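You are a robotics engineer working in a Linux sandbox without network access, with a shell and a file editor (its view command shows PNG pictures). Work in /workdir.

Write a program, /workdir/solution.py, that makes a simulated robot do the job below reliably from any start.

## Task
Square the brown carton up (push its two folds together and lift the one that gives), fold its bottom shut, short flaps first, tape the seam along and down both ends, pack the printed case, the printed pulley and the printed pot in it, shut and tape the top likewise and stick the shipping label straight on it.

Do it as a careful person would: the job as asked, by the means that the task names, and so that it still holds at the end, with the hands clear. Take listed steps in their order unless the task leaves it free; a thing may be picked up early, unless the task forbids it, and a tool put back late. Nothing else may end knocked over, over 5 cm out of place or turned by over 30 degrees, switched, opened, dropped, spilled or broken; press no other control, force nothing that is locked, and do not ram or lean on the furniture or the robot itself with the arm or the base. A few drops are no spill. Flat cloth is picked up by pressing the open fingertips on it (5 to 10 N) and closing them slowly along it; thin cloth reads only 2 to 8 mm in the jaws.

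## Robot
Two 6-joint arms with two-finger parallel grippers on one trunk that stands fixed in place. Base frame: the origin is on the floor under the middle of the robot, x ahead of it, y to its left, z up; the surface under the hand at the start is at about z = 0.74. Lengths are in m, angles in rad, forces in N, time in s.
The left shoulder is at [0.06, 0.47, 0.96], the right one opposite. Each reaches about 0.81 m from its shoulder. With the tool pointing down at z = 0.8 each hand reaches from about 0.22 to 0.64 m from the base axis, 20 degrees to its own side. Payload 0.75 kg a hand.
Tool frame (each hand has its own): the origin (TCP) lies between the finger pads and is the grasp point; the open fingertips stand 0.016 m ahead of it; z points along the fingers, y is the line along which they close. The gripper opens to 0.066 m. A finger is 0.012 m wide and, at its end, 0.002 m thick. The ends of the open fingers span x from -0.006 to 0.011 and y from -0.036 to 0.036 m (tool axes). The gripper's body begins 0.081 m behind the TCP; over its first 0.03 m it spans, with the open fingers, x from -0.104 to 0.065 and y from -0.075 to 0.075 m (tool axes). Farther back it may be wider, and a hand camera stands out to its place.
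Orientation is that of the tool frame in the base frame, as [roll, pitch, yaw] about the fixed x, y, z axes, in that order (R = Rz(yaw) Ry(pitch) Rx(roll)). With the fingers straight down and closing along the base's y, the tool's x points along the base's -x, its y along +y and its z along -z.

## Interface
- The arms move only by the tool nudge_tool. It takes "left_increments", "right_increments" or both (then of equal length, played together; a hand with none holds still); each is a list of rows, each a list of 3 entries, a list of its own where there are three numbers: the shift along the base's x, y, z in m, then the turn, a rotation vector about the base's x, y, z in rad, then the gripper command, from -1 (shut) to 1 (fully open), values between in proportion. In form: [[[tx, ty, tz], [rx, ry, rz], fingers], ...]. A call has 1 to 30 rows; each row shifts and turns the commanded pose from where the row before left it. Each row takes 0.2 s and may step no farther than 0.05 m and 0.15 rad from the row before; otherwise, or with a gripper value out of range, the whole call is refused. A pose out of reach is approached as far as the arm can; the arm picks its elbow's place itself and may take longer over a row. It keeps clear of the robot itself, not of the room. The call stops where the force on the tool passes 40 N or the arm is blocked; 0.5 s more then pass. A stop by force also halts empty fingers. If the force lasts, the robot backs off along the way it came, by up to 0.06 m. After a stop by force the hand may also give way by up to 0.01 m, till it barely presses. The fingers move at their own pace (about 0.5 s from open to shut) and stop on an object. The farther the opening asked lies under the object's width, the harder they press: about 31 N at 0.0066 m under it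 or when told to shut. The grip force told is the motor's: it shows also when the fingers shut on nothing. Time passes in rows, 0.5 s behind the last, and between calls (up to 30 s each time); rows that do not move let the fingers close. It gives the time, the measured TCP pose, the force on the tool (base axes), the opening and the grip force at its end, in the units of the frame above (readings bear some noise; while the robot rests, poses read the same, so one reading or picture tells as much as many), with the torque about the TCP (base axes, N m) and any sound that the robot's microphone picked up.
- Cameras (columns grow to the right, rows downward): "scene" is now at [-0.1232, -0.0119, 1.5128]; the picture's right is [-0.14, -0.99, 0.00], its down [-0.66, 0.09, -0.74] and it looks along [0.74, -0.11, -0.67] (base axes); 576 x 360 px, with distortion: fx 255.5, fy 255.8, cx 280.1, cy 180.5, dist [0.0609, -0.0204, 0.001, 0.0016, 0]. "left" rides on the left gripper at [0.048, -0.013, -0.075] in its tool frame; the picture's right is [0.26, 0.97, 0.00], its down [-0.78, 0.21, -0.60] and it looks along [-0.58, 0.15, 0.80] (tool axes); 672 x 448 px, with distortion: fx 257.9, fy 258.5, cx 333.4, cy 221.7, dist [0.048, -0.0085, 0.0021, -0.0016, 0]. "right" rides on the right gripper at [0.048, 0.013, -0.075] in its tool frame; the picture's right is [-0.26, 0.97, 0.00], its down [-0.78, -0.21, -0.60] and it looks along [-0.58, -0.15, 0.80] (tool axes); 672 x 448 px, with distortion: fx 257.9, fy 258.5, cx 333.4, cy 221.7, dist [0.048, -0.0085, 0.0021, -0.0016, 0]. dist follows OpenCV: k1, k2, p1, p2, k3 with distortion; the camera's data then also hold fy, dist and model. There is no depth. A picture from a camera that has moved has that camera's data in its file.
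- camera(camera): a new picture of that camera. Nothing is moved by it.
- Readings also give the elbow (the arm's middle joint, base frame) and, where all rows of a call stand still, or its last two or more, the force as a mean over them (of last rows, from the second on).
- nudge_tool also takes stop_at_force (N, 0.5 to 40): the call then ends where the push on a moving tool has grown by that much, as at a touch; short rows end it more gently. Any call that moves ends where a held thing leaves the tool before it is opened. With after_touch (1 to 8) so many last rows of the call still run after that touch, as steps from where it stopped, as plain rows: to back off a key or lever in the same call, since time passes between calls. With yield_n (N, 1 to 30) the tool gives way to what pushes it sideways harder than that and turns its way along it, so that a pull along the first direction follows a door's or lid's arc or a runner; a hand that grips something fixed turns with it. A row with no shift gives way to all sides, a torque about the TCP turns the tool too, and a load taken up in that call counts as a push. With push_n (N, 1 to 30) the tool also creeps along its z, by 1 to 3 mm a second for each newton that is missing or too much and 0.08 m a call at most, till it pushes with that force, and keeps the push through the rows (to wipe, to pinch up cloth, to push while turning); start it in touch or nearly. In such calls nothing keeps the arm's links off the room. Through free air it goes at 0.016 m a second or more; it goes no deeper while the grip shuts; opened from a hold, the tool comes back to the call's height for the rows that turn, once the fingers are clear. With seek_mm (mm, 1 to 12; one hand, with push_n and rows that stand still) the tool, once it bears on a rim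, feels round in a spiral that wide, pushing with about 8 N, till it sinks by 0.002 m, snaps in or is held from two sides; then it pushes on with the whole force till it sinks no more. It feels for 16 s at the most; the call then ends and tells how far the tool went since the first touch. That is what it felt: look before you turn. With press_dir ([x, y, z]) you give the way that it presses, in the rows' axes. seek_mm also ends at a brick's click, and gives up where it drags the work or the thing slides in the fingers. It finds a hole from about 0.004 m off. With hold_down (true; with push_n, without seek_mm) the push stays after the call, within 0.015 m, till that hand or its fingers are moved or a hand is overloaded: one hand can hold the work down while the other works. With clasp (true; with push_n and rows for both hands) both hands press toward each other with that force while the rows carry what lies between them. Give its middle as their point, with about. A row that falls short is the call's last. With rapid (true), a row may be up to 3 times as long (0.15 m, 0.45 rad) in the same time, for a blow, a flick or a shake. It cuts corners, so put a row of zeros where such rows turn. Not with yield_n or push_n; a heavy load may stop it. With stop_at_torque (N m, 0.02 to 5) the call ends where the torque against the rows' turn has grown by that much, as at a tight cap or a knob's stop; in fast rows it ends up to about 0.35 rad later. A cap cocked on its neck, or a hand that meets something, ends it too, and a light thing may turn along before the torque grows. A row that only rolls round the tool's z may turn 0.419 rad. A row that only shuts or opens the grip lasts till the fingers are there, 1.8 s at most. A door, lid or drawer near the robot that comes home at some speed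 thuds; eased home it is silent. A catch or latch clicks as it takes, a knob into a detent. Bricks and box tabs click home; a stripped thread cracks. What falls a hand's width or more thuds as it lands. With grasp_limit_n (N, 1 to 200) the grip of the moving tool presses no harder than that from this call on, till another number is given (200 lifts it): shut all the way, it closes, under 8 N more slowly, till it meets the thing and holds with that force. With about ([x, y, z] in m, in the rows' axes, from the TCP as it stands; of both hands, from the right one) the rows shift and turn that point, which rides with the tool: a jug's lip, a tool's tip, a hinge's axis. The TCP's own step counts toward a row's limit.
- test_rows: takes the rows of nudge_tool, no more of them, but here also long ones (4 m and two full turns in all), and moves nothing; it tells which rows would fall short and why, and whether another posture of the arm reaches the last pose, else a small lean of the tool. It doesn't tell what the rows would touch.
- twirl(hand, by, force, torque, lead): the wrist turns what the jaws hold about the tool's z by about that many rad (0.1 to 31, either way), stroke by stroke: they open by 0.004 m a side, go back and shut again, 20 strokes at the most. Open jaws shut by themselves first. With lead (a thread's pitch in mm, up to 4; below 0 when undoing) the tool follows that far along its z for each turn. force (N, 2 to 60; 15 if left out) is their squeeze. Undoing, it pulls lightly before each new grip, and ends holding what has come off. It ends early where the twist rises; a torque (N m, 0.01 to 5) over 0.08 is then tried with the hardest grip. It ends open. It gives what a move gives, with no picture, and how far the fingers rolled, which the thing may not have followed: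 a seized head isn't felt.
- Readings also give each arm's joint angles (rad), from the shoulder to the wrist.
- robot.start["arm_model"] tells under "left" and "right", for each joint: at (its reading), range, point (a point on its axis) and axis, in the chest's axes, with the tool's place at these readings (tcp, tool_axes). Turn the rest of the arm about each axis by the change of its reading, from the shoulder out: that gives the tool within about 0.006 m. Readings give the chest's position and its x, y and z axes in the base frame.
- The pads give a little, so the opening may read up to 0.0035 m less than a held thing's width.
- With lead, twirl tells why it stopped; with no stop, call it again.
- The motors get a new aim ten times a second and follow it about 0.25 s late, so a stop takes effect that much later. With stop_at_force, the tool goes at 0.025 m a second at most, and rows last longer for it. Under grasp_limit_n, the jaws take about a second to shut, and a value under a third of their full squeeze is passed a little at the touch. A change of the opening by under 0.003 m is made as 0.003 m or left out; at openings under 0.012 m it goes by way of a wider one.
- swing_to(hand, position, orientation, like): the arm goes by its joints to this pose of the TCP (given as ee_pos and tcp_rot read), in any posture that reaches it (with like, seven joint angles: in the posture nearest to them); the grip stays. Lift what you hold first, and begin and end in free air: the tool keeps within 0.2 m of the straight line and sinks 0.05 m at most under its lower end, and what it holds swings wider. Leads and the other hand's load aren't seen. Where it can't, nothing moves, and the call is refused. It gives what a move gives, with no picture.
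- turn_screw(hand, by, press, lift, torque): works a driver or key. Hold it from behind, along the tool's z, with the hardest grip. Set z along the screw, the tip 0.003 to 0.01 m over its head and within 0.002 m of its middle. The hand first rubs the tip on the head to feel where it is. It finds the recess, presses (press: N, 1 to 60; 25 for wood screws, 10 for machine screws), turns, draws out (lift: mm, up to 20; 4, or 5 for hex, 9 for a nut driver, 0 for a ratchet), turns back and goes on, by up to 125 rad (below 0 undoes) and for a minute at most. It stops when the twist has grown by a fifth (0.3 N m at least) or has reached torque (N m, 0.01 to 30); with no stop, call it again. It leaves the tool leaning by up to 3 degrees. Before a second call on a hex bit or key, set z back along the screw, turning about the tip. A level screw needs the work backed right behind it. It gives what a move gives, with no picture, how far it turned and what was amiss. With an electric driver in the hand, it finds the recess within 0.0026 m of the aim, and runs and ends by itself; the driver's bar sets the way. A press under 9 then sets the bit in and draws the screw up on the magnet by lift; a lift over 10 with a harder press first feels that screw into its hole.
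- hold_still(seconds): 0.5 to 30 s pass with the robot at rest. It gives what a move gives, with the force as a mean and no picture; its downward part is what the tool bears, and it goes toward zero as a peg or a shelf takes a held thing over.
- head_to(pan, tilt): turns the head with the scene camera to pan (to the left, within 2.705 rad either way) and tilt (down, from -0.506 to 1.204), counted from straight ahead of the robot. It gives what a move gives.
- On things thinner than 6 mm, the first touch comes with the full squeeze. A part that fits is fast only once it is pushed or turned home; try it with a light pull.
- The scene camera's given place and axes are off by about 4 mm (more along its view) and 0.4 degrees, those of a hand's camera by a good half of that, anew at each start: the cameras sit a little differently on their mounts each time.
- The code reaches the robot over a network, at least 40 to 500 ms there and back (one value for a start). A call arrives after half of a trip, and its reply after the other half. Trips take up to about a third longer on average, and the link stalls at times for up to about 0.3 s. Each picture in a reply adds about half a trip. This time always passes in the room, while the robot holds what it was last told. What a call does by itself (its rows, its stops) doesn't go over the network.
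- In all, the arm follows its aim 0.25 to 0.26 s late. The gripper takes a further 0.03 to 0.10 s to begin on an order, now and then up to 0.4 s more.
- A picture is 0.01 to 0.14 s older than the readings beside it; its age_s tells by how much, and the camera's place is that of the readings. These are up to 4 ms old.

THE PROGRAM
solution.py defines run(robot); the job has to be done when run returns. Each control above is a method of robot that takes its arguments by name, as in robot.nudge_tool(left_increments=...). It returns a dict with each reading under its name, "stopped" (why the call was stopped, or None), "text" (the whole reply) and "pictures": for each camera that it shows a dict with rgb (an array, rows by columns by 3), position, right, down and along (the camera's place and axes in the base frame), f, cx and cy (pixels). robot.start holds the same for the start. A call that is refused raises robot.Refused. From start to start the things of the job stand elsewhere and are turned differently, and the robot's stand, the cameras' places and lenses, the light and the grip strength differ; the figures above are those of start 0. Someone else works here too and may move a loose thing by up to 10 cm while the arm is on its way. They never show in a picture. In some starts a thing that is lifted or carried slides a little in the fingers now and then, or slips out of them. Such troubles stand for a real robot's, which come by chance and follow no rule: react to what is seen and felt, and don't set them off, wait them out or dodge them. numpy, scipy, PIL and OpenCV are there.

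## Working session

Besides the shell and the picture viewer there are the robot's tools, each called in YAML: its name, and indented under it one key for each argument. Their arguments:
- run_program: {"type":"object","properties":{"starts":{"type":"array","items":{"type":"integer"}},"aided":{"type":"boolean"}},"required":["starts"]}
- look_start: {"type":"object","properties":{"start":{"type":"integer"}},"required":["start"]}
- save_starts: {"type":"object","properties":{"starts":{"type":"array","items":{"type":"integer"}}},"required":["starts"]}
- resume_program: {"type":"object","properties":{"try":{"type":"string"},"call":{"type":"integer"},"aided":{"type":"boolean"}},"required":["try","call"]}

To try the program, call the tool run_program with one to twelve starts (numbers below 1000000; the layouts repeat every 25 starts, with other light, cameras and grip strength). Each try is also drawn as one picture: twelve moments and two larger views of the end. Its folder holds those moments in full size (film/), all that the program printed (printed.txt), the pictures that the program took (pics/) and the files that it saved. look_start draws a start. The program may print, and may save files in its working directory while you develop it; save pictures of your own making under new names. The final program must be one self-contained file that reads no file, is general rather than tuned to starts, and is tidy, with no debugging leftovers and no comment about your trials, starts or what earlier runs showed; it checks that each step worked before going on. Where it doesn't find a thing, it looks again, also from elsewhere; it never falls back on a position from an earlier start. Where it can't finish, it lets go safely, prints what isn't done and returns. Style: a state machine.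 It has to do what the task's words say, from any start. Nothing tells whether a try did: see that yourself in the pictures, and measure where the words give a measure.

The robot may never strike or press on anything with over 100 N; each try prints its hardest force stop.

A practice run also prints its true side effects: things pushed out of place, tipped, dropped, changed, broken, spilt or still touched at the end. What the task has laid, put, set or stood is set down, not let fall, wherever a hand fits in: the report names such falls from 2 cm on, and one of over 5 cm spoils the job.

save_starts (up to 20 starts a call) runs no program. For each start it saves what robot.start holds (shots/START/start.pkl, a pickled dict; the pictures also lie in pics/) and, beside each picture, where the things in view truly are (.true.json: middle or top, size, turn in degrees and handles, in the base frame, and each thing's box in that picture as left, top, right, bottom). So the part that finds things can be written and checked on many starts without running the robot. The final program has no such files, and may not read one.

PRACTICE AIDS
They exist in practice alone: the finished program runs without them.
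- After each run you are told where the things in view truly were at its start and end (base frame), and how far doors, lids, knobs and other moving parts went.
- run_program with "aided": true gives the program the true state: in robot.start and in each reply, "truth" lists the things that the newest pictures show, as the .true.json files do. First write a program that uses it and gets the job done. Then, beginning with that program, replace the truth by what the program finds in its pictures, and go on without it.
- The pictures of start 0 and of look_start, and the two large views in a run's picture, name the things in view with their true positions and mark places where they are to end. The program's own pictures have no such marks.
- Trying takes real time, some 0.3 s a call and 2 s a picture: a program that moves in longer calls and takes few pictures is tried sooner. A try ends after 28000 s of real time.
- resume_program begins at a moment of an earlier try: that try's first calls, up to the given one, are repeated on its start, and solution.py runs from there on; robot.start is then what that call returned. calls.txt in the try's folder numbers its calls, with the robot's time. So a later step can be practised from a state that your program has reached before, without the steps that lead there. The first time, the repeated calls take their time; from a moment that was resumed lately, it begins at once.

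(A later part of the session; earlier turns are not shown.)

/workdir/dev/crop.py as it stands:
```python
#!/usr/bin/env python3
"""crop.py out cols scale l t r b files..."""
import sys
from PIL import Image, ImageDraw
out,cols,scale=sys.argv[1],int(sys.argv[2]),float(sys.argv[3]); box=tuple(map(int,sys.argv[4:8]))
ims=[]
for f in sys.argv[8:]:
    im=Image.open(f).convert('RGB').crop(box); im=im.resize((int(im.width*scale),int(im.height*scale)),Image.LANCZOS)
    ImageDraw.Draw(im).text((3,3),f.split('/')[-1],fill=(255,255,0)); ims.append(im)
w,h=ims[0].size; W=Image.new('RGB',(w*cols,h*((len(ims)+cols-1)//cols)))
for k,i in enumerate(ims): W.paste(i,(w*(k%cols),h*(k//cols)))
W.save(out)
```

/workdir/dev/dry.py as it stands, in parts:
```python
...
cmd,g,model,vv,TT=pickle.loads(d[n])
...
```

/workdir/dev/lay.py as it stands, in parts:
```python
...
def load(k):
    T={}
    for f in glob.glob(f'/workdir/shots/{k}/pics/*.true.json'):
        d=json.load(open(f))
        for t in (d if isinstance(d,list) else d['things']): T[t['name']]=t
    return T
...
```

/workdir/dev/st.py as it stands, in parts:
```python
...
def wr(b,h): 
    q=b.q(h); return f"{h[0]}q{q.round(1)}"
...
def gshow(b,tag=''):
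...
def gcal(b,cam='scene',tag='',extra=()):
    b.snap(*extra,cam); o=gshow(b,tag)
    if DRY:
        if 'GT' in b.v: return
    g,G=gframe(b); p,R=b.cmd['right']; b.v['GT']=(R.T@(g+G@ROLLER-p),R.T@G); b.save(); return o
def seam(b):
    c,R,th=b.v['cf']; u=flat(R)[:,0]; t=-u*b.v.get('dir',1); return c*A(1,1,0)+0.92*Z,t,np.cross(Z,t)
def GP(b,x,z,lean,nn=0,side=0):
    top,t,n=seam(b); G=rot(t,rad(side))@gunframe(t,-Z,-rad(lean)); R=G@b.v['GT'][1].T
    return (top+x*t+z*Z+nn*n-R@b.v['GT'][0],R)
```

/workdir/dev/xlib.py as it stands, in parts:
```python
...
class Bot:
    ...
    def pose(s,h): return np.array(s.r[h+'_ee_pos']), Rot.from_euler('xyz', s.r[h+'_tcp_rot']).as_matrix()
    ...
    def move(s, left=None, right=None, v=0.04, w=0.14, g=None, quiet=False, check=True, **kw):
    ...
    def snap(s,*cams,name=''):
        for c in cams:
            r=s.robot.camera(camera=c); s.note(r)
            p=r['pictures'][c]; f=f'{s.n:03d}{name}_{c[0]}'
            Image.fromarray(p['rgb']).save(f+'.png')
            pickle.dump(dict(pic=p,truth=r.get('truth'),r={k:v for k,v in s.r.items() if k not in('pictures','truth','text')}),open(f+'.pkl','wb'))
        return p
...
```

View /tmp/m.png

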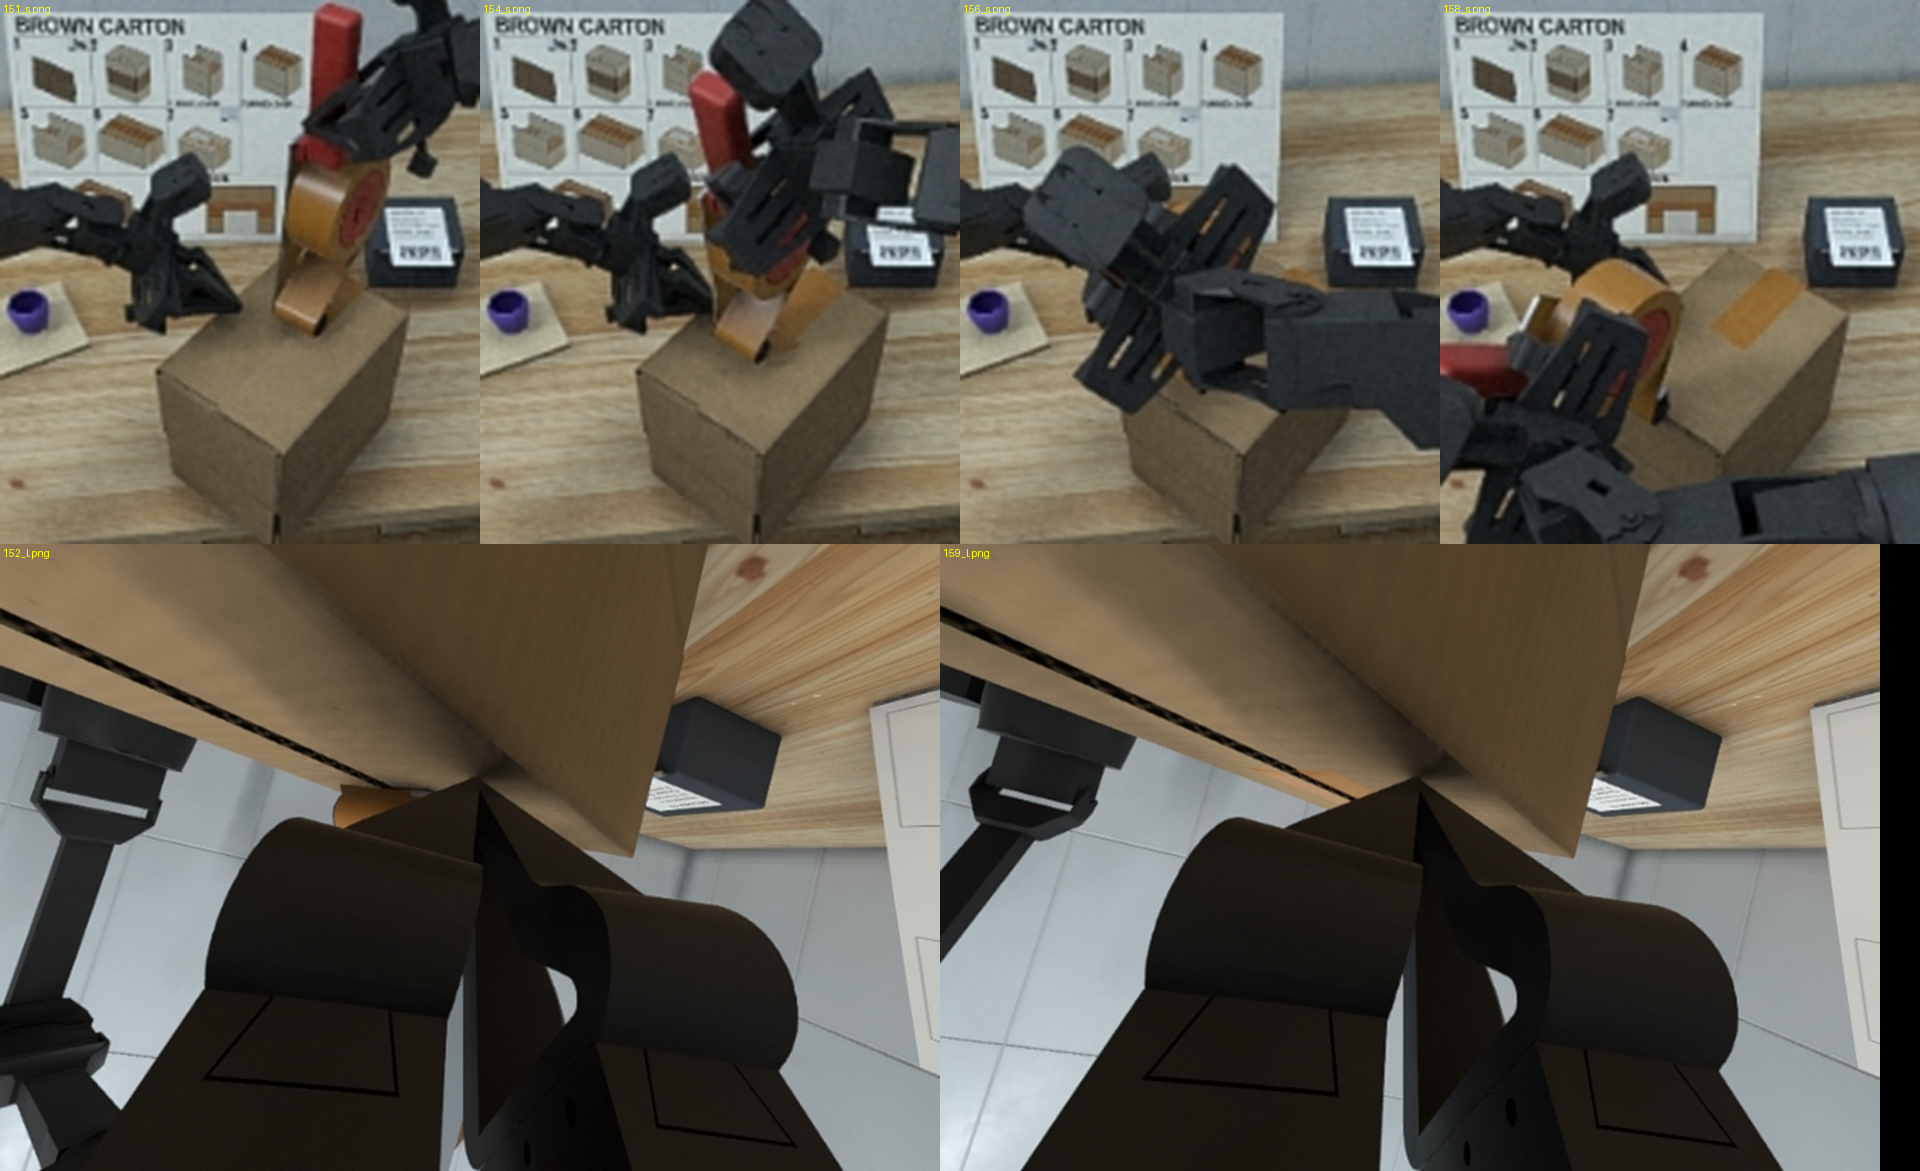

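```bash
cd /workdir; cat > solution.py <<'EOF'
exec(open('/workdir/dev/st.py').read())
def run(robot):
    b=Bot(robot,('054_start26',152)); top,t,n=seam(b); c,R,th=b.v['cf']
    for x,l in ((0.04,8),(0.08,10),(0.115,10)):
        b.move(right=GP(b,x,-0.004,l,0.0),v=0.008,w=0.05,push_n=4,press_dir=[0,0,-1]); b.snap('scene'); gshow(b,f'{x}')
    b.cmd['right']=b.pose('right'); gcal(b)
    for x,z,l in ((0.14,0.012,20),(0.145,0.0,35),(0.145,-0.015,48)):
        b.move(right=GP(b,x,z,l),v=0.01,w=0.08); gcal(b,tag=f'{x} {z}')
    for x,z,l in ((0.10,-0.015,50),(0.09,-0.015,52),(0.09,-0.04,52),(0.09,-0.065,52)):
        b.move(right=GP(b,x,z,l),v=0.005,w=0.05); b.snap('scene'); gshow(b,f'{x} {z}'); print(wr(b,'right'))
EOF
OMP_NUM_THREADS=1 python3 dev/dry.py 054_start26 152 | grep -v '^ *#'
```

```text
rq[ 1.6  0.5  1.3 -1.3  1.2  0.7]
rq[ 1.6  0.5  1.3 -1.4  1.2  0.7]
rq[ 1.6  0.5  1.4 -1.4  1.2  0.8]
rq[ 1.6  0.5  1.4 -1.4  1.1  0.9]
```

resume_program:
  try: "runs/054_start26"
  call: 152
  aided: true

```text
start 26: the program ran to its end; ended at 225 s after 21 calls; force stops 0; side effects: carton back bottom is still touched; pc gun is still touched; picture: runs/055_start26/film.png
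truly, at the start (base frame, m): brown carton middle [0.452, -0.015, 0.742], turned -88.0 degrees; printed case middle [0.542, 0.395, 0.763], turned -153.0 degrees; brown carton inside top [0.407, -0.016, 0.818], turned -88.0 degrees; printed pulley middle [0.576, 0.306, 0.764], turned -159.0 degrees; printed pot middle [0.609, 0.218, 0.769], turned -159.0 degrees; shipping label middle [0.654, -0.294, 0.815], turned -97.0 degrees; brown carton front bottom flap middle [0.363, -0.018, 0.742], turned to 0.0 degrees (shut 90.0, open 0.0); brown carton left bottom flap middle [0.366, 0.017, 0.748], turned to 0.0 degrees (shut 90.0, open 0.0); brown carton back bottom flap middle [0.368, -0.168, 0.751], turned to 0.0 degrees (shut 90.0, open 0.0); brown carton left wall middle [0.451, 0.02, 0.748], turned to 2.0 degrees (shut 90.0, open 0.0); brown carton back wall middle [0.457, -0.165, 0.751], turned to 178.0 degrees (shut 90.0, open 0.0); brown carton left top flap middle [0.535, 0.023, 0.748], turned to 0.0 degrees (shut 90.0, open 0.0); brown carton front top flap middle [0.541, -0.012, 0.742], turned to 0.0 degrees (shut 90.0, open 0.0); brown carton back top flap middle [0.546, -0.162, 0.751], turned to 0.0 degrees (shut 90.0, open 0.0); parts board middle [0.576, 0.306, 0.744], turned -159.0 degrees
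truly, at the end (base frame, m): brown carton middle [0.338, -0.14, 0.866], turned -43.0 degrees; printed case middle [0.542, 0.395, 0.763], turned -153.0 degrees; brown carton inside top [0.391, -0.084, 0.911], turned -43.0 degrees; printed pulley middle [0.576, 0.306, 0.764], turned -159.0 degrees; printed pot middle [0.609, 0.218, 0.769], turned -159.0 degrees; shipping label middle [0.654, -0.294, 0.815], turned -97.0 degrees; brown carton back bottom flap middle [0.422, -0.06, 0.917], turned to 90.4 degrees (shut 90.0, open 0.0); brown carton back wall middle [0.448, -0.032, 0.866], turned to 92.0 degrees (shut 90.0, open 0.0); red tape gun middle [0.256, 0.041, 0.982], turned -44.0 degrees; brown carton left bottom flap middle [0.339, -0.036, 0.912], turned to 92.3 degrees (shut 90.0, open 0.0); brown carton front bottom flap middle [0.365, -0.112, 0.918], turned to 88.4 degrees (shut 90.0, open 0.0); brown carton left wall middle [0.312, -0.009, 0.866], turned to 88.0 degrees (shut 90.0, open 0.0); brown carton back top flap middle [0.448, -0.032, 0.778], turned to -0.1 degrees (shut 90.0, open 0.0); brown carton left top flap middle [0.312, -0.009, 0.782], turned to 0.0 degrees (shut 90.0, open 0.0); brown carton front top flap middle [0.339, -0.139, 0.778], turned to 1.9 degrees (shut 90.0, open 0.0); label feeder middle [0.68, -0.297, 0.777], turned -97.0 degrees
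truly, parts that move: brown carton front bottom flap turns from 90 (shut) to 0 (open) degrees: 0 at the start, 0 to 88.5 on the way, 88.4 at the end; brown carton left bottom flap turns from 90 (shut) to 0 (open) degrees: 0 at the start, 0 to 92.3 on the way, 92.3 at the end; brown carton back bottom flap turns from 90 (shut) to 0 (open) degrees: 0 at the start, 0 to 90.5 on the way, 90.4 at the end; brown carton left wall turns from 90 (shut) to 0 (open) degrees: 2 at the start, 2 to 88 on the way, 88 at the end; brown carton back wall turns from 90 (shut) to 0 (open) degrees: 178 at the start, 92 to 178 on the way, 92 at the end; brown carton left top flap turns from 90 (shut) to 0 (open) degrees: 0 at the start, 0 to 0 on the way, 0 at the end; brown carton front top flap turns from 90 (shut) to 0 (open) degrees: 0 at the start, -0.5 to 1.9 on the way, 1.9 at the end; brown carton back top flap turns from 90 (shut) to 0 (open) degrees: 0 at the start, -0.1 to 2.1 on the way, -0.1 at the end
ler t,n,z=[ 57. -23.  12.] lean=15 side=-7 yaw=-0 tilt=33 grip=[-61. -15.  -2.] c=[ 0.393 -0.084  0.867] y=-43 92/?/88/90 [ 2 -2 16] [ 0 -7  6] 
#157 r [ 0.313 -0.011  1.134] e[ 10.  -6. -17.] a[-1. -4. -0.] F[-0. -8.  8.] w0.0216 32.0
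 #158 0.115 roller t,n,z=[ 92. -25.  12.] lean=15 side=-8 yaw=2 tilt=34 grip=[-60. -15.  -1.] c=[ 0.393 -0.084  0.867] y=-43 92/?/88/90 [ 2 -2 16] [ 0 -8  8] 
 #159  roller t,n,z=[ 92. -25.  12.] lean=15 side=-8 yaw=2 tilt=34 grip=[-60. -15.  -1.] c=[ 0.393 -0.084  0.867] y=-43 92/?/88/90 [ 2 -2 16] [ 0 -8  8] 
#160 r [0.261 0.041 1.108] e[ -4.   4. -25.] a[-1.  3. -1.] F[ -1. -12.  -8.] w0.0216 32.2
  >> heard: snap
 #161 0.14 0.012 roller t,n,z=[150.   1. -13.] lean=18 side=0 yaw=-1 tilt=37 grip=[-60. -17.  -3.] c=[ 0.393 -0.086  0.867] y=-43 92/?/88/90 [ 1  0 16] [ -1 -12  -8] 
#162 r [0.219 0.083 1.101] e[ -6.   5. -28.] a[ 0.  4. -2.] F[  0. -14.  -9.] w0.0216 32.6
 #163 0.145 0.0 roller t,n,z=[160.   1.  -2.] lean=33 side=-1 yaw=2 tilt=37 grip=[-57. -20.  -4.] c=[ 0.393 -0.086  0.866] y=-43 ?/?/88/90 [ 1 -1 16] [  0 -14  -9] 
#164 r [0.194 0.11  1.061] e[ -5.   4. -27.] a[ 1.  3. -2.] F[  3. -16.  -8.] w0.0216 32.4
 #165 0.145 -0.015 roller t,n,z=[148.  -0. -11.] lean=49 side=-0 yaw=-0 tilt=37 grip=[-57. -23.  -6.] c=[ 0.393 -0.086  0.867] y=-43 92/?/88/90 [ 2 -1 16] [  3 -16  -8] 
#166 r [0.216 0.088 1.034] e[-15.  13. -47.] a[-0.  4. -2.] F[-5. 20. -4.] w0.0221 31.6
 #167 0.1 -0.015 roller t,n,z=[123.   2. -41.] lean=47 side=1 yaw=-0 tilt=37 grip=[-56. -22.  -4.] c=[ 0.393 -0.086  0.867] y=-43 92/?/88/90 [ 1  0 15] [-5 20 -4] 
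rq[ 1.6  0.5  1.2 -1.2  1.2  0.6]
#168 r [0.218 0.086 1.032] e[-16.  13. -44.] a[ 1.  4. -2.] F[-4. 18. -4.] w0.0227 32.1
  >> heard: rip
 #169 0.09 -0.015 roller t,n,z=[124.   4. -46.] lean=46 side=1 yaw=0 tilt=36 grip=[-55. -21.  -4.] c=[ 0.393 -0.086  0.867] y=-43 92/?/88/90 [ 1  0 15] [-4 18 -4] 
rq[ 1.6  0.5  1.3 -1.2  1.2  0.6]
#170 r [0.22  0.081 1.019] e[-15.   8. -33.] a[ 1.  4. -2.] F[-5. 10. -2.] w0.023 31.6
 #171 0.09 -0.04 roller t,n,z=[123.   5. -60.] lean=45 side=-0 yaw=2 tilt=36 grip=[-54. -21.  -4.] c=[ 0.393 -0.086  0.867] y=-43 92/?/88/90 [ 1  0 16] [-5 10 -2] 
rq[ 1.6  0.5  1.3 -1.2  1.2  0.7]
#172 r [0.222 0.08  1.006] e[-13.   7. -20.] a[ 2.  4. -2.] F[-4.  3.  0.] w0.023 32.1
 #173 0.09 -0.065 roller t,n,z=[123.   1. -74.] lean=45 side=-1 yaw=1 tilt=36 grip=[-54. -20.  -4.] c=[ 0.393 -0.086  0.867] y=-43 92/?/88/90 [ 0  0 15] [-4  3  0] 
rq[ 1.6  0.5  1.3 -1.2  1.2  0.8]
```

```bash
cd /workdir; head -8 runs/055_start26/printed.txt; python3 dev/crop.py /tmp/m.png 4 3.2 200 90 350 260 runs/055_start26/15[468]_s.png runs/055_start26/16[1579]_s.png runs/055_start26/173_s.png
```

```text
#153 r [ 0.373 -0.064  1.141] e[ 8. -3. -9.] a[-0. -2. -1.] F[-1. -2.  4.] w0.0216 31.6
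  >> heard: rip, rip
 #154 0.04 roller t,n,z=[ 24. -15.  14.] lean=12 side=-5 yaw=0 tilt=32 grip=[-63. -14.  -2.] c=[ 0.394 -0.084  0.867] y=-43 92/?/88/90 [ 3 -2 17] [-1 -2  4] 
#155 r [ 0.339 -0.033  1.135] e[  9.  -5. -15.] a[-1. -3.  0.] F[-0. -7.  6.] w0.0216 32.0
 #156 0.08 roller t,n,z=[ 57. -23.  12.] lean=15 side=-7 yaw=-0 tilt=33 grip=[-61. -15.  -2.] c=[ 0.393 -0.084  0.867] y=-43 92/?/88/90 [ 2 -2 16] [ 0 -7  6] 
#157 r [ 0.313 -0.011  1.134] e[ 10.  -6. -17.] a[-1. -4. -0.] F[-0. -8.  8.] w0.0216 32.0
 #158 0.115 roller t,n,z=[ 92. -25.  12.] lean=15 side=-8 yaw=2 tilt=34 grip=[-60. -15.  -1.] c=[ 0.393 -0.084  0.867] y=-43 92/?/88/90 [ 2 -2 16] [ 0 -8  8] 
 #159  roller t,n,z=[ 92. -25.  12.] lean=15 side=-8 yaw=2 tilt=34 grip=[-60. -15.  -1.] c=[ 0.393 -0.084  0.867] y=-43 92/?/88/90 [ 2 -2 16] [ 0 -8  8] 
```

View /tmp/m.png

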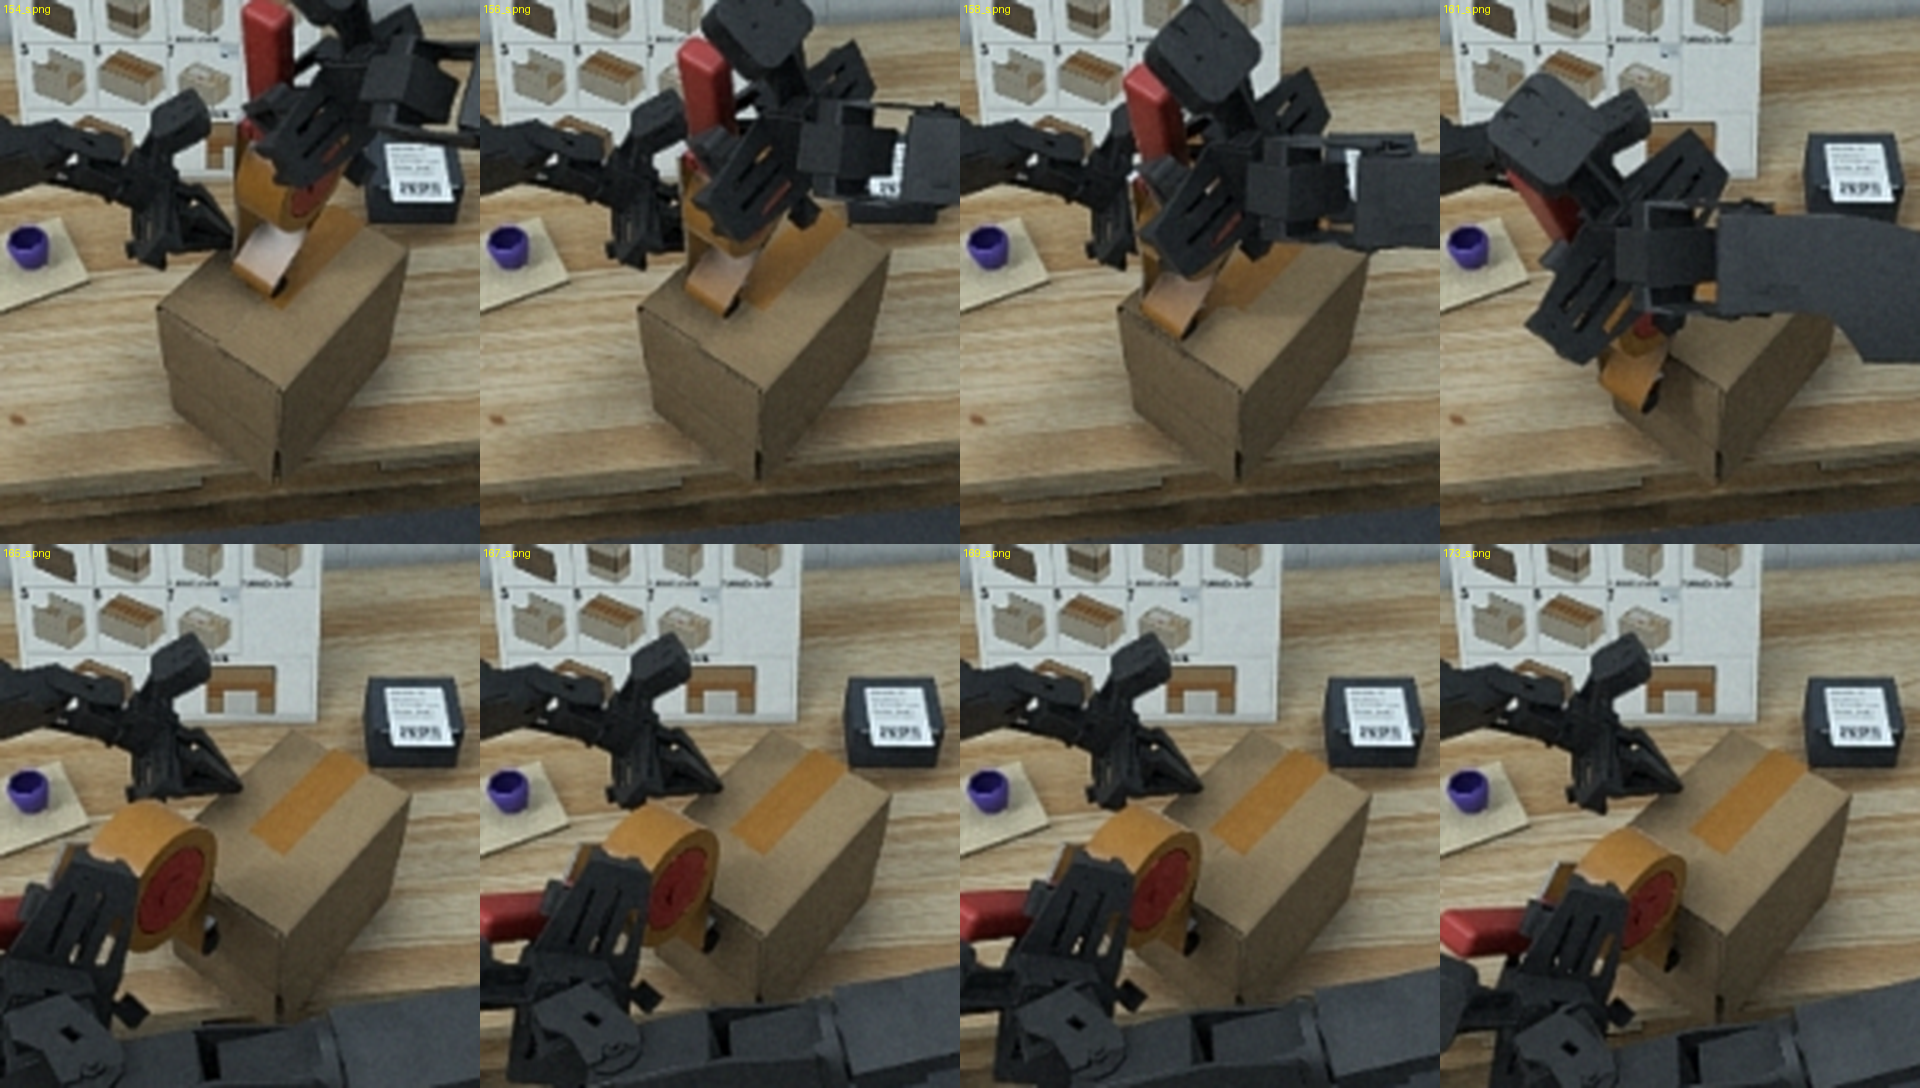

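```bash
cd /workdir; cat > solution.py <<'EOF'
exec(open('/workdir/dev/st.py').read())
def run(robot):
    b=Bot(robot,('054_start26',152)); top,t,n=seam(b); c,R,th=b.v['cf']
    nn=0.004; z=-0.008; r=None
    for x,l in ((0.015,3),(0.035,6),(0.055,8),(0.075,8),(0.095,8),(0.115,8)):
        b.move(right=GP(b,x,z,l,nn),v=0.006,w=0.05); rip='rip' in b.r['text']; b.snap('scene'); r=gshow(b,f'{x} {z:.3f} {nn:.3f}')
        if r is not None:
            nn-=0.7*r[1]
            if not rip: z-=0.004
    for x,z,l in ((0.14,z+0.005,12),(0.15,0.01,30),(0.15,0.015,48)):
        b.move(right=GP(b,x,z,l,nn),v=0.01,w=0.08); b.snap('scene'); gshow(b)
    gcal(b)
    for x,z,l in ((0.125,0.015,50),(0.10,0.02,50),(0.09,0.025,52),(0.09,0.005,52),(0.09,-0.02,52),(0.09,-0.045,52),(0.09,-0.045,44),(0.09,-0.045,36),(0.09,-0.045,28),(0.17,-0.045,28),(0.2,0.05,28)):
        b.move(right=GP(b,x,z,l),v=0.005 if x<0.15 else 0.02,w=0.05,quiet=True); b.snap('scene'); gshow(b,f'{x} {z} {l}')
EOF
OMP_NUM_THREADS=1 python3 dev/dry.py 054_start26 152 | grep -v '^ *#'
```

```text
(no output)
```

resume_program:
  try: "runs/054_start26"
  call: 152
  aided: true

```text
start 26: the program ran to its end; ended at 243 s after 41 calls; force stops 0; side effects: carton back bottom is still touched; pc gun is still touched; picture: runs/056_start26/film.png
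truly, at the start (base frame, m): brown carton middle [0.452, -0.015, 0.742], turned -88.0 degrees; printed case middle [0.542, 0.395, 0.763], turned -153.0 degrees; brown carton inside top [0.407, -0.016, 0.818], turned -88.0 degrees; printed pulley middle [0.576, 0.306, 0.764], turned -159.0 degrees; printed pot middle [0.609, 0.218, 0.769], turned -159.0 degrees; shipping label middle [0.654, -0.294, 0.815], turned -97.0 degrees; brown carton front bottom flap middle [0.363, -0.018, 0.742], turned to 0.0 degrees (shut 90.0, open 0.0); brown carton left bottom flap middle [0.366, 0.017, 0.748], turned to 0.0 degrees (shut 90.0, open 0.0); brown carton back bottom flap middle [0.368, -0.168, 0.751], turned to 0.0 degrees (shut 90.0, open 0.0); brown carton left wall middle [0.451, 0.02, 0.748], turned to 2.0 degrees (shut 90.0, open 0.0); brown carton back wall middle [0.457, -0.165, 0.751], turned to 178.0 degrees (shut 90.0, open 0.0); brown carton left top flap middle [0.535, 0.023, 0.748], turned to 0.0 degrees (shut 90.0, open 0.0); brown carton front top flap middle [0.541, -0.012, 0.742], turned to 0.0 degrees (shut 90.0, open 0.0); brown carton back top flap middle [0.546, -0.162, 0.751], turned to 0.0 degrees (shut 90.0, open 0.0); parts board middle [0.576, 0.306, 0.744], turned -159.0 degrees
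truly, at the end (base frame, m): brown carton middle [0.348, -0.149, 0.866], turned -41.0 degrees; printed case middle [0.542, 0.395, 0.763], turned -153.0 degrees; brown carton inside top [0.399, -0.091, 0.911], turned -41.0 degrees; printed pulley middle [0.576, 0.306, 0.764], turned -159.0 degrees; shipping label middle [0.654, -0.294, 0.815], turned -97.0 degrees; brown carton back bottom flap middle [0.428, -0.066, 0.917], turned to 90.4 degrees (shut 90.0, open 0.0); brown carton back wall middle [0.453, -0.037, 0.866], turned to 92.0 degrees (shut 90.0, open 0.0); red tape gun middle [0.228, 0.056, 1.116], turned -50.0 degrees; brown carton front bottom flap middle [0.373, -0.12, 0.918], turned to 88.4 degrees (shut 90.0, open 0.0); brown carton left wall middle [0.317, -0.019, 0.866], turned to 88.0 degrees (shut 90.0, open 0.0); brown carton back top flap middle [0.453, -0.037, 0.778], turned to 0.2 degrees (shut 90.0, open 0.0); brown carton left top flap middle [0.317, -0.019, 0.781], turned to 0.0 degrees (shut 90.0, open 0.0); brown carton front top flap middle [0.348, -0.148, 0.778], turned to 1.1 degrees (shut 90.0, open 0.0); label feeder middle [0.68, -0.297, 0.777], turned -97.0 degrees; parts board middle [0.576, 0.306, 0.744], turned -159.0 degrees; leaflet middle [0.856, 0.023, 0.873], turned -97.0 degrees
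truly, parts that move: brown carton front bottom flap turns from 90 (shut) to 0 (open) degrees: 0 at the start, 0 to 88.4 on the way, 88.4 at the end; brown carton left bottom flap turns from 90 (shut) to 0 (open) degrees: 0 at the start, 0 to 92.2 on the way, 92.2 at the end; brown carton back bottom flap turns from 90 (shut) to 0 (open) degrees: 0 at the start, 0 to 90.4 on the way, 90.4 at the end; brown carton left wall turns from 90 (shut) to 0 (open) degrees: 2 at the start, 2 to 88 on the way, 88 at the end; brown carton back wall turns from 90 (shut) to 0 (open) degrees: 178 at the start, 92 to 178 on the way, 92 at the end; brown carton left top flap turns from 90 (shut) to 0 (open) degrees: 0 at the start, 0 to 0 on the way, 0 at the end; brown carton front top flap turns from 90 (shut) to 0 (open) degrees: 0 at the start, -0.2 to 1.5 on the way, 1.1 at the end; brown carton back top flap turns from 90 (shut) to 0 (open) degrees: 0 at the start, 0 to 2.1 on the way, 0.2 at the end
-1.] F[  1. -14.  -9.] w0.0216 31.8
 #168  roller t,n,z=[154.  -1.  44.] lean=31 side=-5 yaw=-0 tilt=34 grip=[-57. -20.  -4.] c=[ 0.395 -0.084  0.866] y=-43 ?/?/88/90 [ 2  0 15] [  1 -14  -9] 
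#169 r [0.174 0.111 1.115] e[ 6.  0. -2.] a[-1.  0. -1.] F[  3. -15.  -8.] w0.0216 32.6
 #170  roller t,n,z=[161.   0.  45.] lean=49 side=-5 yaw=-1 tilt=33 grip=[-57. -24.  -5.] c=[ 0.395 -0.084  0.867] y=-43 92/?/88/90 [ 1  0 15] [  3 -15  -8] 
 #171  roller t,n,z=[162.   1.  45.] lean=49 side=-5 yaw=-0 tilt=33 grip=[-57. -23.  -6.] c=[ 0.395 -0.084  0.867] y=-43 92/?/88/90 [ 1  0 15] [  3 -15  -8] 
 #173 0.125 0.015 50 roller t,n,z=[127.  -4.   4.] lean=51 side=-0 yaw=-0 tilt=33 grip=[-56. -23.  -5.] c=[ 0.395 -0.084  0.867] y=-43 92/?/88/90 [ 0  0 16] [-2 14 -2] 
  >> heard: rip
 #175 0.1 0.02 50 roller t,n,z=[119.  -4.   4.] lean=49 side=-0 yaw=-2 tilt=34 grip=[-56. -22.  -5.] c=[ 0.395 -0.084  0.867] y=-43 92/?/88/90 [ 0  0 14] [-4 18 -1] 
 #177 0.09 0.025 52 roller t,n,z=[119.  -2.   4.] lean=49 side=0 yaw=-2 tilt=33 grip=[-55. -22.  -5.] c=[ 0.395 -0.084  0.867] y=-43 92/?/88/90 [ 0  0 15] [-6 17 -2] 
 #179 0.09 0.005 52 roller t,n,z=[118.  -2.   4.] lean=49 side=-1 yaw=-1 tilt=32 grip=[-54. -22.  -4.] c=[ 0.394 -0.084  0.867] y=-43 92/?/88/90 [ 0  0 16] [-6 20  7] 
  >> heard: rip
 #181 0.09 -0.02 52 roller t,n,z=[123.   0. -24.] lean=47 side=-1 yaw=3 tilt=30 grip=[-53. -21.  -4.] c=[ 0.396 -0.088  0.867] y=-43 92/?/88/90 [ 0  0 16] [-3  4  0] 
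  >> heard: rip
 #183 0.09 -0.045 52 roller t,n,z=[124.   6. -62.] lean=45 side=0 yaw=2 tilt=31 grip=[-53. -19.  -3.] c=[ 0.396 -0.088  0.867] y=-43 92/?/88/90 [ 0  0 16] [-5  8 -2] 
 #185 0.09 -0.045 44 roller t,n,z=[125.   6. -65.] lean=39 side=1 yaw=1 tilt=31 grip=[-53. -19.  -2.] c=[ 0.396 -0.088  0.867] y=-43 92/?/88/90 [ 1  0 16] [-6 18 -4] 
 #187 0.09 -0.045 36 roller t,n,z=[133.   5. -59.] lean=30 side=1 yaw=2 tilt=30 grip=[-54. -18.  -2.] c=[ 0.396 -0.089  0.866] y=-43 ?/?/88/90 [ 0  0 16] [-5 15 -1] 
 #189 0.09 -0.045 28 roller t,n,z=[141.   3. -54.] lean=22 side=2 yaw=2 tilt=30 grip=[-56. -15.  -2.] c=[ 0.4   -0.093  0.866] y=-41 ?/?/88/90 [-1  0 15] [-5 16  0] 
 #191 0.17 -0.045 28 roller t,n,z=[191.   8. -48.] lean=23 side=2 yaw=2 tilt=30 grip=[-55. -17.  -2.] c=[ 0.4   -0.093  0.866] y=-41 ?/?/88/90 [ 0  0 15] [  0 -13  -7] 
  >> heard: snap
 #193 0.2 0.05 28 roller t,n,z=[218.   8.  46.] lean=23 side=2 yaw=3 tilt=30 grip=[-57. -21.  -5.] c=[ 0.4   -0.093  0.866] y=-41 ?/?/88/90 [ 0  0 16] [  1 -15 -11]
```

```bash
cd /workdir; cut -c1-150 runs/056_start26/printed.txt | head -32; python3 dev/crop.py /tmp/m.png 4 3.2 200 90 350 260 $(ls runs/056_start26/*_s.png | awk 'NR==6||NR==9||NR==13||NR==16||NR==18||NR>=19')
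```

```text
#153 r [ 0.406 -0.092  1.143] e[11.  3. -2.] a[-2.  1. -1.] F[8. 7. 2.] w0.0216 31.3
  >> heard: rip
 #154 0.015 -0.008 0.004 roller t,n,z=[ 1. -6. 12.] lean=6 side=-2 yaw=-1 tilt=32 grip=[-67. -13.  -3.] c=[ 0.395 -0.084  0.867] y=-43 92/?/88/90 [ 3 
#155 r [ 0.379 -0.073  1.142] e[10.  3. -4.] a[-2.  0. -1.] F[ 4.  2. -5.] w0.0216 32.5
  >> heard: rip
 #156 0.035 -0.008 0.008 roller t,n,z=[21. -1. 13.] lean=9 side=-2 yaw=1 tilt=32 grip=[-64. -15.  -3.] c=[ 0.395 -0.084  0.867] y=-43 92/?/88/90 [ 2 -
#157 r [ 0.355 -0.058  1.148] e[ 7. -1.  1.] a[-1.  1. -1.] F[ -4. -10.  -8.] w0.0216 31.6
 #158 0.055 -0.008 0.009 roller t,n,z=[43.  0. 21.] lean=11 side=-3 yaw=1 tilt=32 grip=[-63. -15.  -2.] c=[ 0.395 -0.084  0.867] y=-43 92/?/88/90 [ 2 
#159 r [ 0.34  -0.044  1.148] e[ 6. -1.  1.] a[-1.  0. -1.] F[ -4. -10.  -9.] w0.0216 32.1
 #160 0.075 -0.008 0.008 roller t,n,z=[64.  1. 21.] lean=10 side=-3 yaw=-0 tilt=33 grip=[-62. -15.  -3.] c=[ 0.395 -0.084  0.867] y=-43 92/?/88/90 [ 2
#161 r [ 0.326 -0.03   1.147] e[ 7. -2.  1.] a[-1.  0. -1.] F[ -3. -10.  -9.] w0.0216 32.0
 #162 0.095 -0.008 0.008 roller t,n,z=[82.  0. 21.] lean=11 side=-3 yaw=1 tilt=32 grip=[-62. -16.  -2.] c=[ 0.395 -0.084  0.867] y=-43 92/?/88/90 [ 1 
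#163 r [ 0.311 -0.016  1.146] e[ 6. -1. -0.] a[-2.  0. -1.] F[ -2. -10.  -8.] w0.0216 32.0
  >> heard: snap
 #164 0.115 -0.008 0.007 roller t,n,z=[104.  -4.  21.] lean=11 side=-4 yaw=3 tilt=33 grip=[-61. -16.  -2.] c=[ 0.395 -0.084  0.867] y=-43 92/?/88/90 [
#165 r [0.279 0.012 1.152] e[6. 0. 0.] a[-2.  0. -1.] F[ -1. -12.  -9.] w0.0216 32.0
 #166  roller t,n,z=[132.  -1.  29.] lean=15 side=-4 yaw=1 tilt=33 grip=[-60. -17.  -3.] c=[ 0.395 -0.084  0.867] y=-43 92/?/88/90 [ 2  0 17] [ -1 -12
#167 r [0.22  0.067 1.148] e[ 5. -1. -1.] a[-1.  1. -1.] F[  1. -14.  -9.] w0.0216 31.8
 #168  roller t,n,z=[154.  -1.  44.] lean=31 side=-5 yaw=-0 tilt=34 grip=[-57. -20.  -4.] c=[ 0.395 -0.084  0.866] y=-43 ?/?/88/90 [ 2  0 15] [  1 -14
#169 r [0.174 0.111 1.115] e[ 6.  0. -2.] a[-1.  0. -1.] F[  3. -15.  -8.] w0.0216 32.6
 #170  roller t,n,z=[161.   0.  45.] lean=49 side=-5 yaw=-1 tilt=33 grip=[-57. -24.  -5.] c=[ 0.395 -0.084  0.867] y=-43 92/?/88/90 [ 1  0 15] [  3 -1
 #171  roller t,n,z=[162.   1.  45.] lean=49 side=-5 yaw=-0 tilt=33 grip=[-57. -23.  -6.] c=[ 0.395 -0.084  0.867] y=-43 92/?/88/90 [ 1  0 15] [  3 -1
 #173 0.125 0.015 50 roller t,n,z=[127.  -4.   4.] lean=51 side=-0 yaw=-0 tilt=33 grip=[-56. -23.  -5.] c=[ 0.395 -0.084  0.867] y=-43 92/?/88/90 [ 0 
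  >> heard: rip
 #175 0.1 0.02 50 roller t,n,z=[119.  -4.   4.] lean=49 side=-0 yaw=-2 tilt=34 grip=[-56. -22.  -5.] c=[ 0.395 -0.084  0.867] y=-43 92/?/88/90 [ 0  0 
 #177 0.09 0.025 52 roller t,n,z=[119.  -2.   4.] lean=49 side=0 yaw=-2 tilt=33 grip=[-55. -22.  -5.] c=[ 0.395 -0.084  0.867] y=-43 92/?/88/90 [ 0  0
 #179 0.09 0.005 52 roller t,n,z=[118.  -2.   4.] lean=49 side=-1 yaw=-1 tilt=32 grip=[-54. -22.  -4.] c=[ 0.394 -0.084  0.867] y=-43 92/?/88/90 [ 0  
  >> heard: rip
 #181 0.09 -0.02 52 roller t,n,z=[123.   0. -24.] lean=47 side=-1 yaw=3 tilt=30 grip=[-53. -21.  -4.] c=[ 0.396 -0.088  0.867] y=-43 92/?/88/90 [ 0  0
  >> heard: rip
 #183 0.09 -0.045 52 roller t,n,z=[124.   6. -62.] lean=45 side=0 yaw=2 tilt=31 grip=[-53. -19.  -3.] c=[ 0.396 -0.088  0.867] y=-43 92/?/88/90 [ 0  0
 #185 0.09 -0.045 44 roller t,n,z=[125.   6. -65.] lean=39 side=1 yaw=1 tilt=31 grip=[-53. -19.  -2.] c=[ 0.396 -0.088  0.867] y=-43 92/?/88/90 [ 1  0
```

View /tmp/m.png

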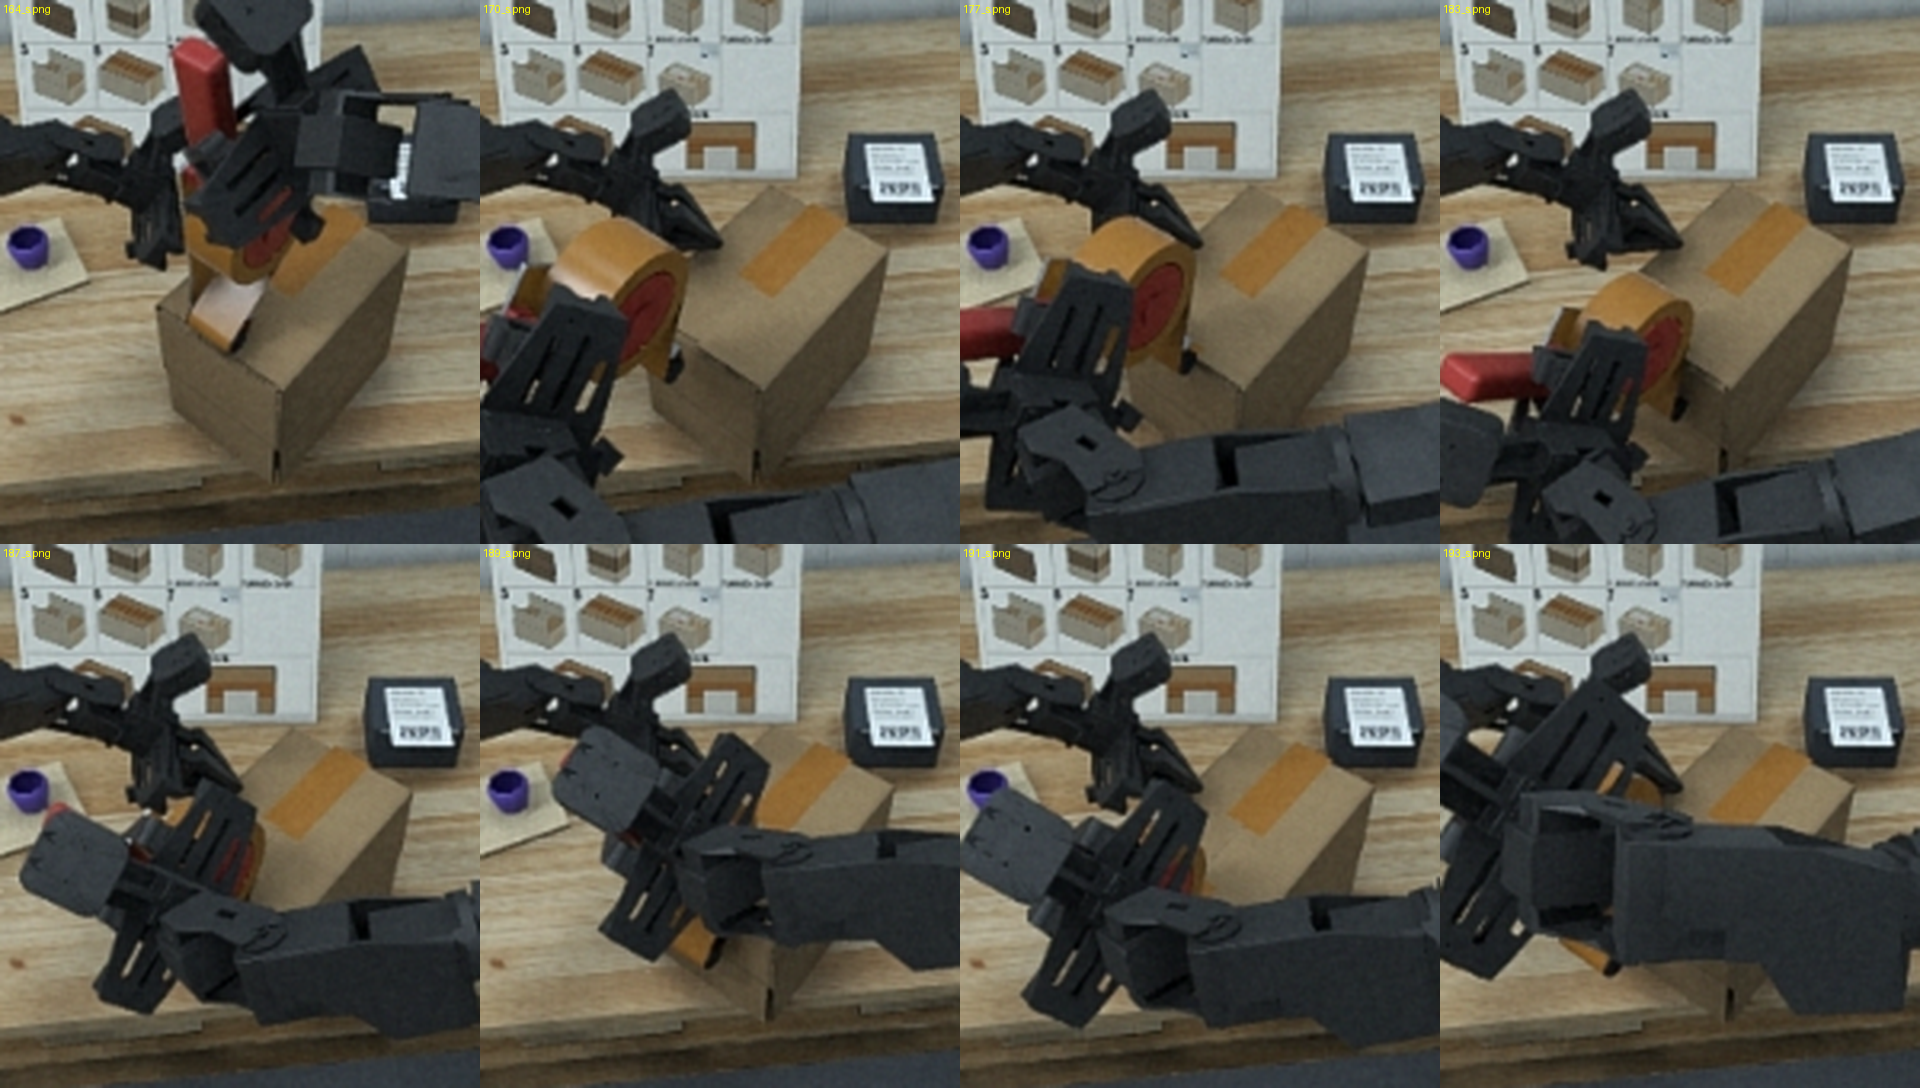

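```bash
cd /workdir; cat > solution.py <<'EOF'
exec(open('/workdir/dev/st.py').read())
def run(robot):
    b=Bot(robot); rng=np.random.default_rng(1); L=[]
    q={h:b.q(h) for h in H}
    def goto(Q):
        W={}
        n=int(max(np.abs(Q[h]-q[h]).max() for h in H)/0.06)+2
        for h in H: W[h]=[b.K[h].fk(q[h]+(Q[h]-q[h])*(i+1)/n) for i in range(n)]
        b.move(**W,quiet=True,check=False)
        for h in H:
            L.append(dict(h=h,q0=q[h],q1=Q[h],qm=b.q(h),p=b.pose(h),cmd=b.cmd[h],F=b.r[h+'_ft_force'],M=b.r[h+'_moment'])); q[h]=Q[h]
    for k in range(9):
        Q={}
        for h in H:
            while True:
                x=A(rng.uniform(0.3,0.8),rng.uniform(-0.5,0.7),rng.uniform(0.8,2.1),rng.uniform(-1,1),rng.uniform(0.4,1.6),rng.uniform(-1.5,1.5))
                x[0]=b.K[h].q0[0]*0.5+rng.uniform(-0.3,0.3); p,R=b.K[h].fk(x)
                if p[2]>0.98 and p[2]<1.25 and abs(p[1])>0.14 and p[0]<0.62 and R[2,2]<0: break
            Q[h]=x
        goto(Q)
        for j in range(4):
            s=rng.choice([-1,1],6)*0.08
            goto({h:Q[h]+s for h in H}); goto(Q) if j%2 else None
    pickle.dump((L,b.model),open('sysid.pkl','wb'))
EOF
OMP_NUM_THREADS=1 python3 - <<'EOF'
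import pickle,numpy as np
s=pickle.load(open('/workdir/shots/0/start.pkl','rb'))
print(s.keys()); m=s['arm_model']
for h in m:
    print(h); 
    for k,v in m[h].items(): print(' ',k,np.round(v,3).tolist())
EOF
```

```text
dict_keys(['stopped', 'text', 'time_s', 'left_ee_pos', 'left_tcp_rot', 'left_ft_force', 'left_moment', 'left_gripper_width', 'left_grasp_force', 'left_joint angles', 'left_elbow', 'right_ee_pos', 'right_tcp_rot', 'right_ft_force', 'right_moment', 'right_gripper_width', 'right_grasp_force', 'right_joint angles', 'right_elbow', 'chest position', 'chest axes', 'head pan, tilt', 'pictures', 'arm_model'])
left
  at [0.883, 0.168, 0.0, 1.436, -0.001, 1.548, 0.881]
  range [[-3.054, 3.054], [-1.815, 1.222], [0.0, 0.0], [0.035, 3.107], [-3.054, 3.054], [-1.833, 2.199], [-3.054, 3.054]]
  point [[0.06, 0.47, -0.048], [0.06, 0.47, 0.0], [0.06, 0.47, 0.0], [0.129, 0.386, 0.286], [0.256, 0.232, 0.279], [0.32, 0.154, 0.276], [0.319, 0.155, 0.171]]
  axis [[0.0, 0.0, -1.0], [0.772, 0.635, 0.0], [0.0, 0.0, 0.0], [0.772, 0.635, 0.0], [-0.635, 0.772, 0.033], [0.772, 0.635, 0.0], [0.006, -0.008, 1.0]]Traceback (most recent call last):
  File "<stdin>", line 6, in <module>
    return _wrapfunc(a, 'round', decimals=decimals, out=out)
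    return _wrapit(obj, method, *args, **kwds)
    result = getattr(arr, method)(*args, **kwds)
numpy._core._exceptions._UFuncOutputCastingError: Cannot cast ufunc 'multiply' output from dtype('float64') to dtype('bool') with casting rule 'same_kind'
```

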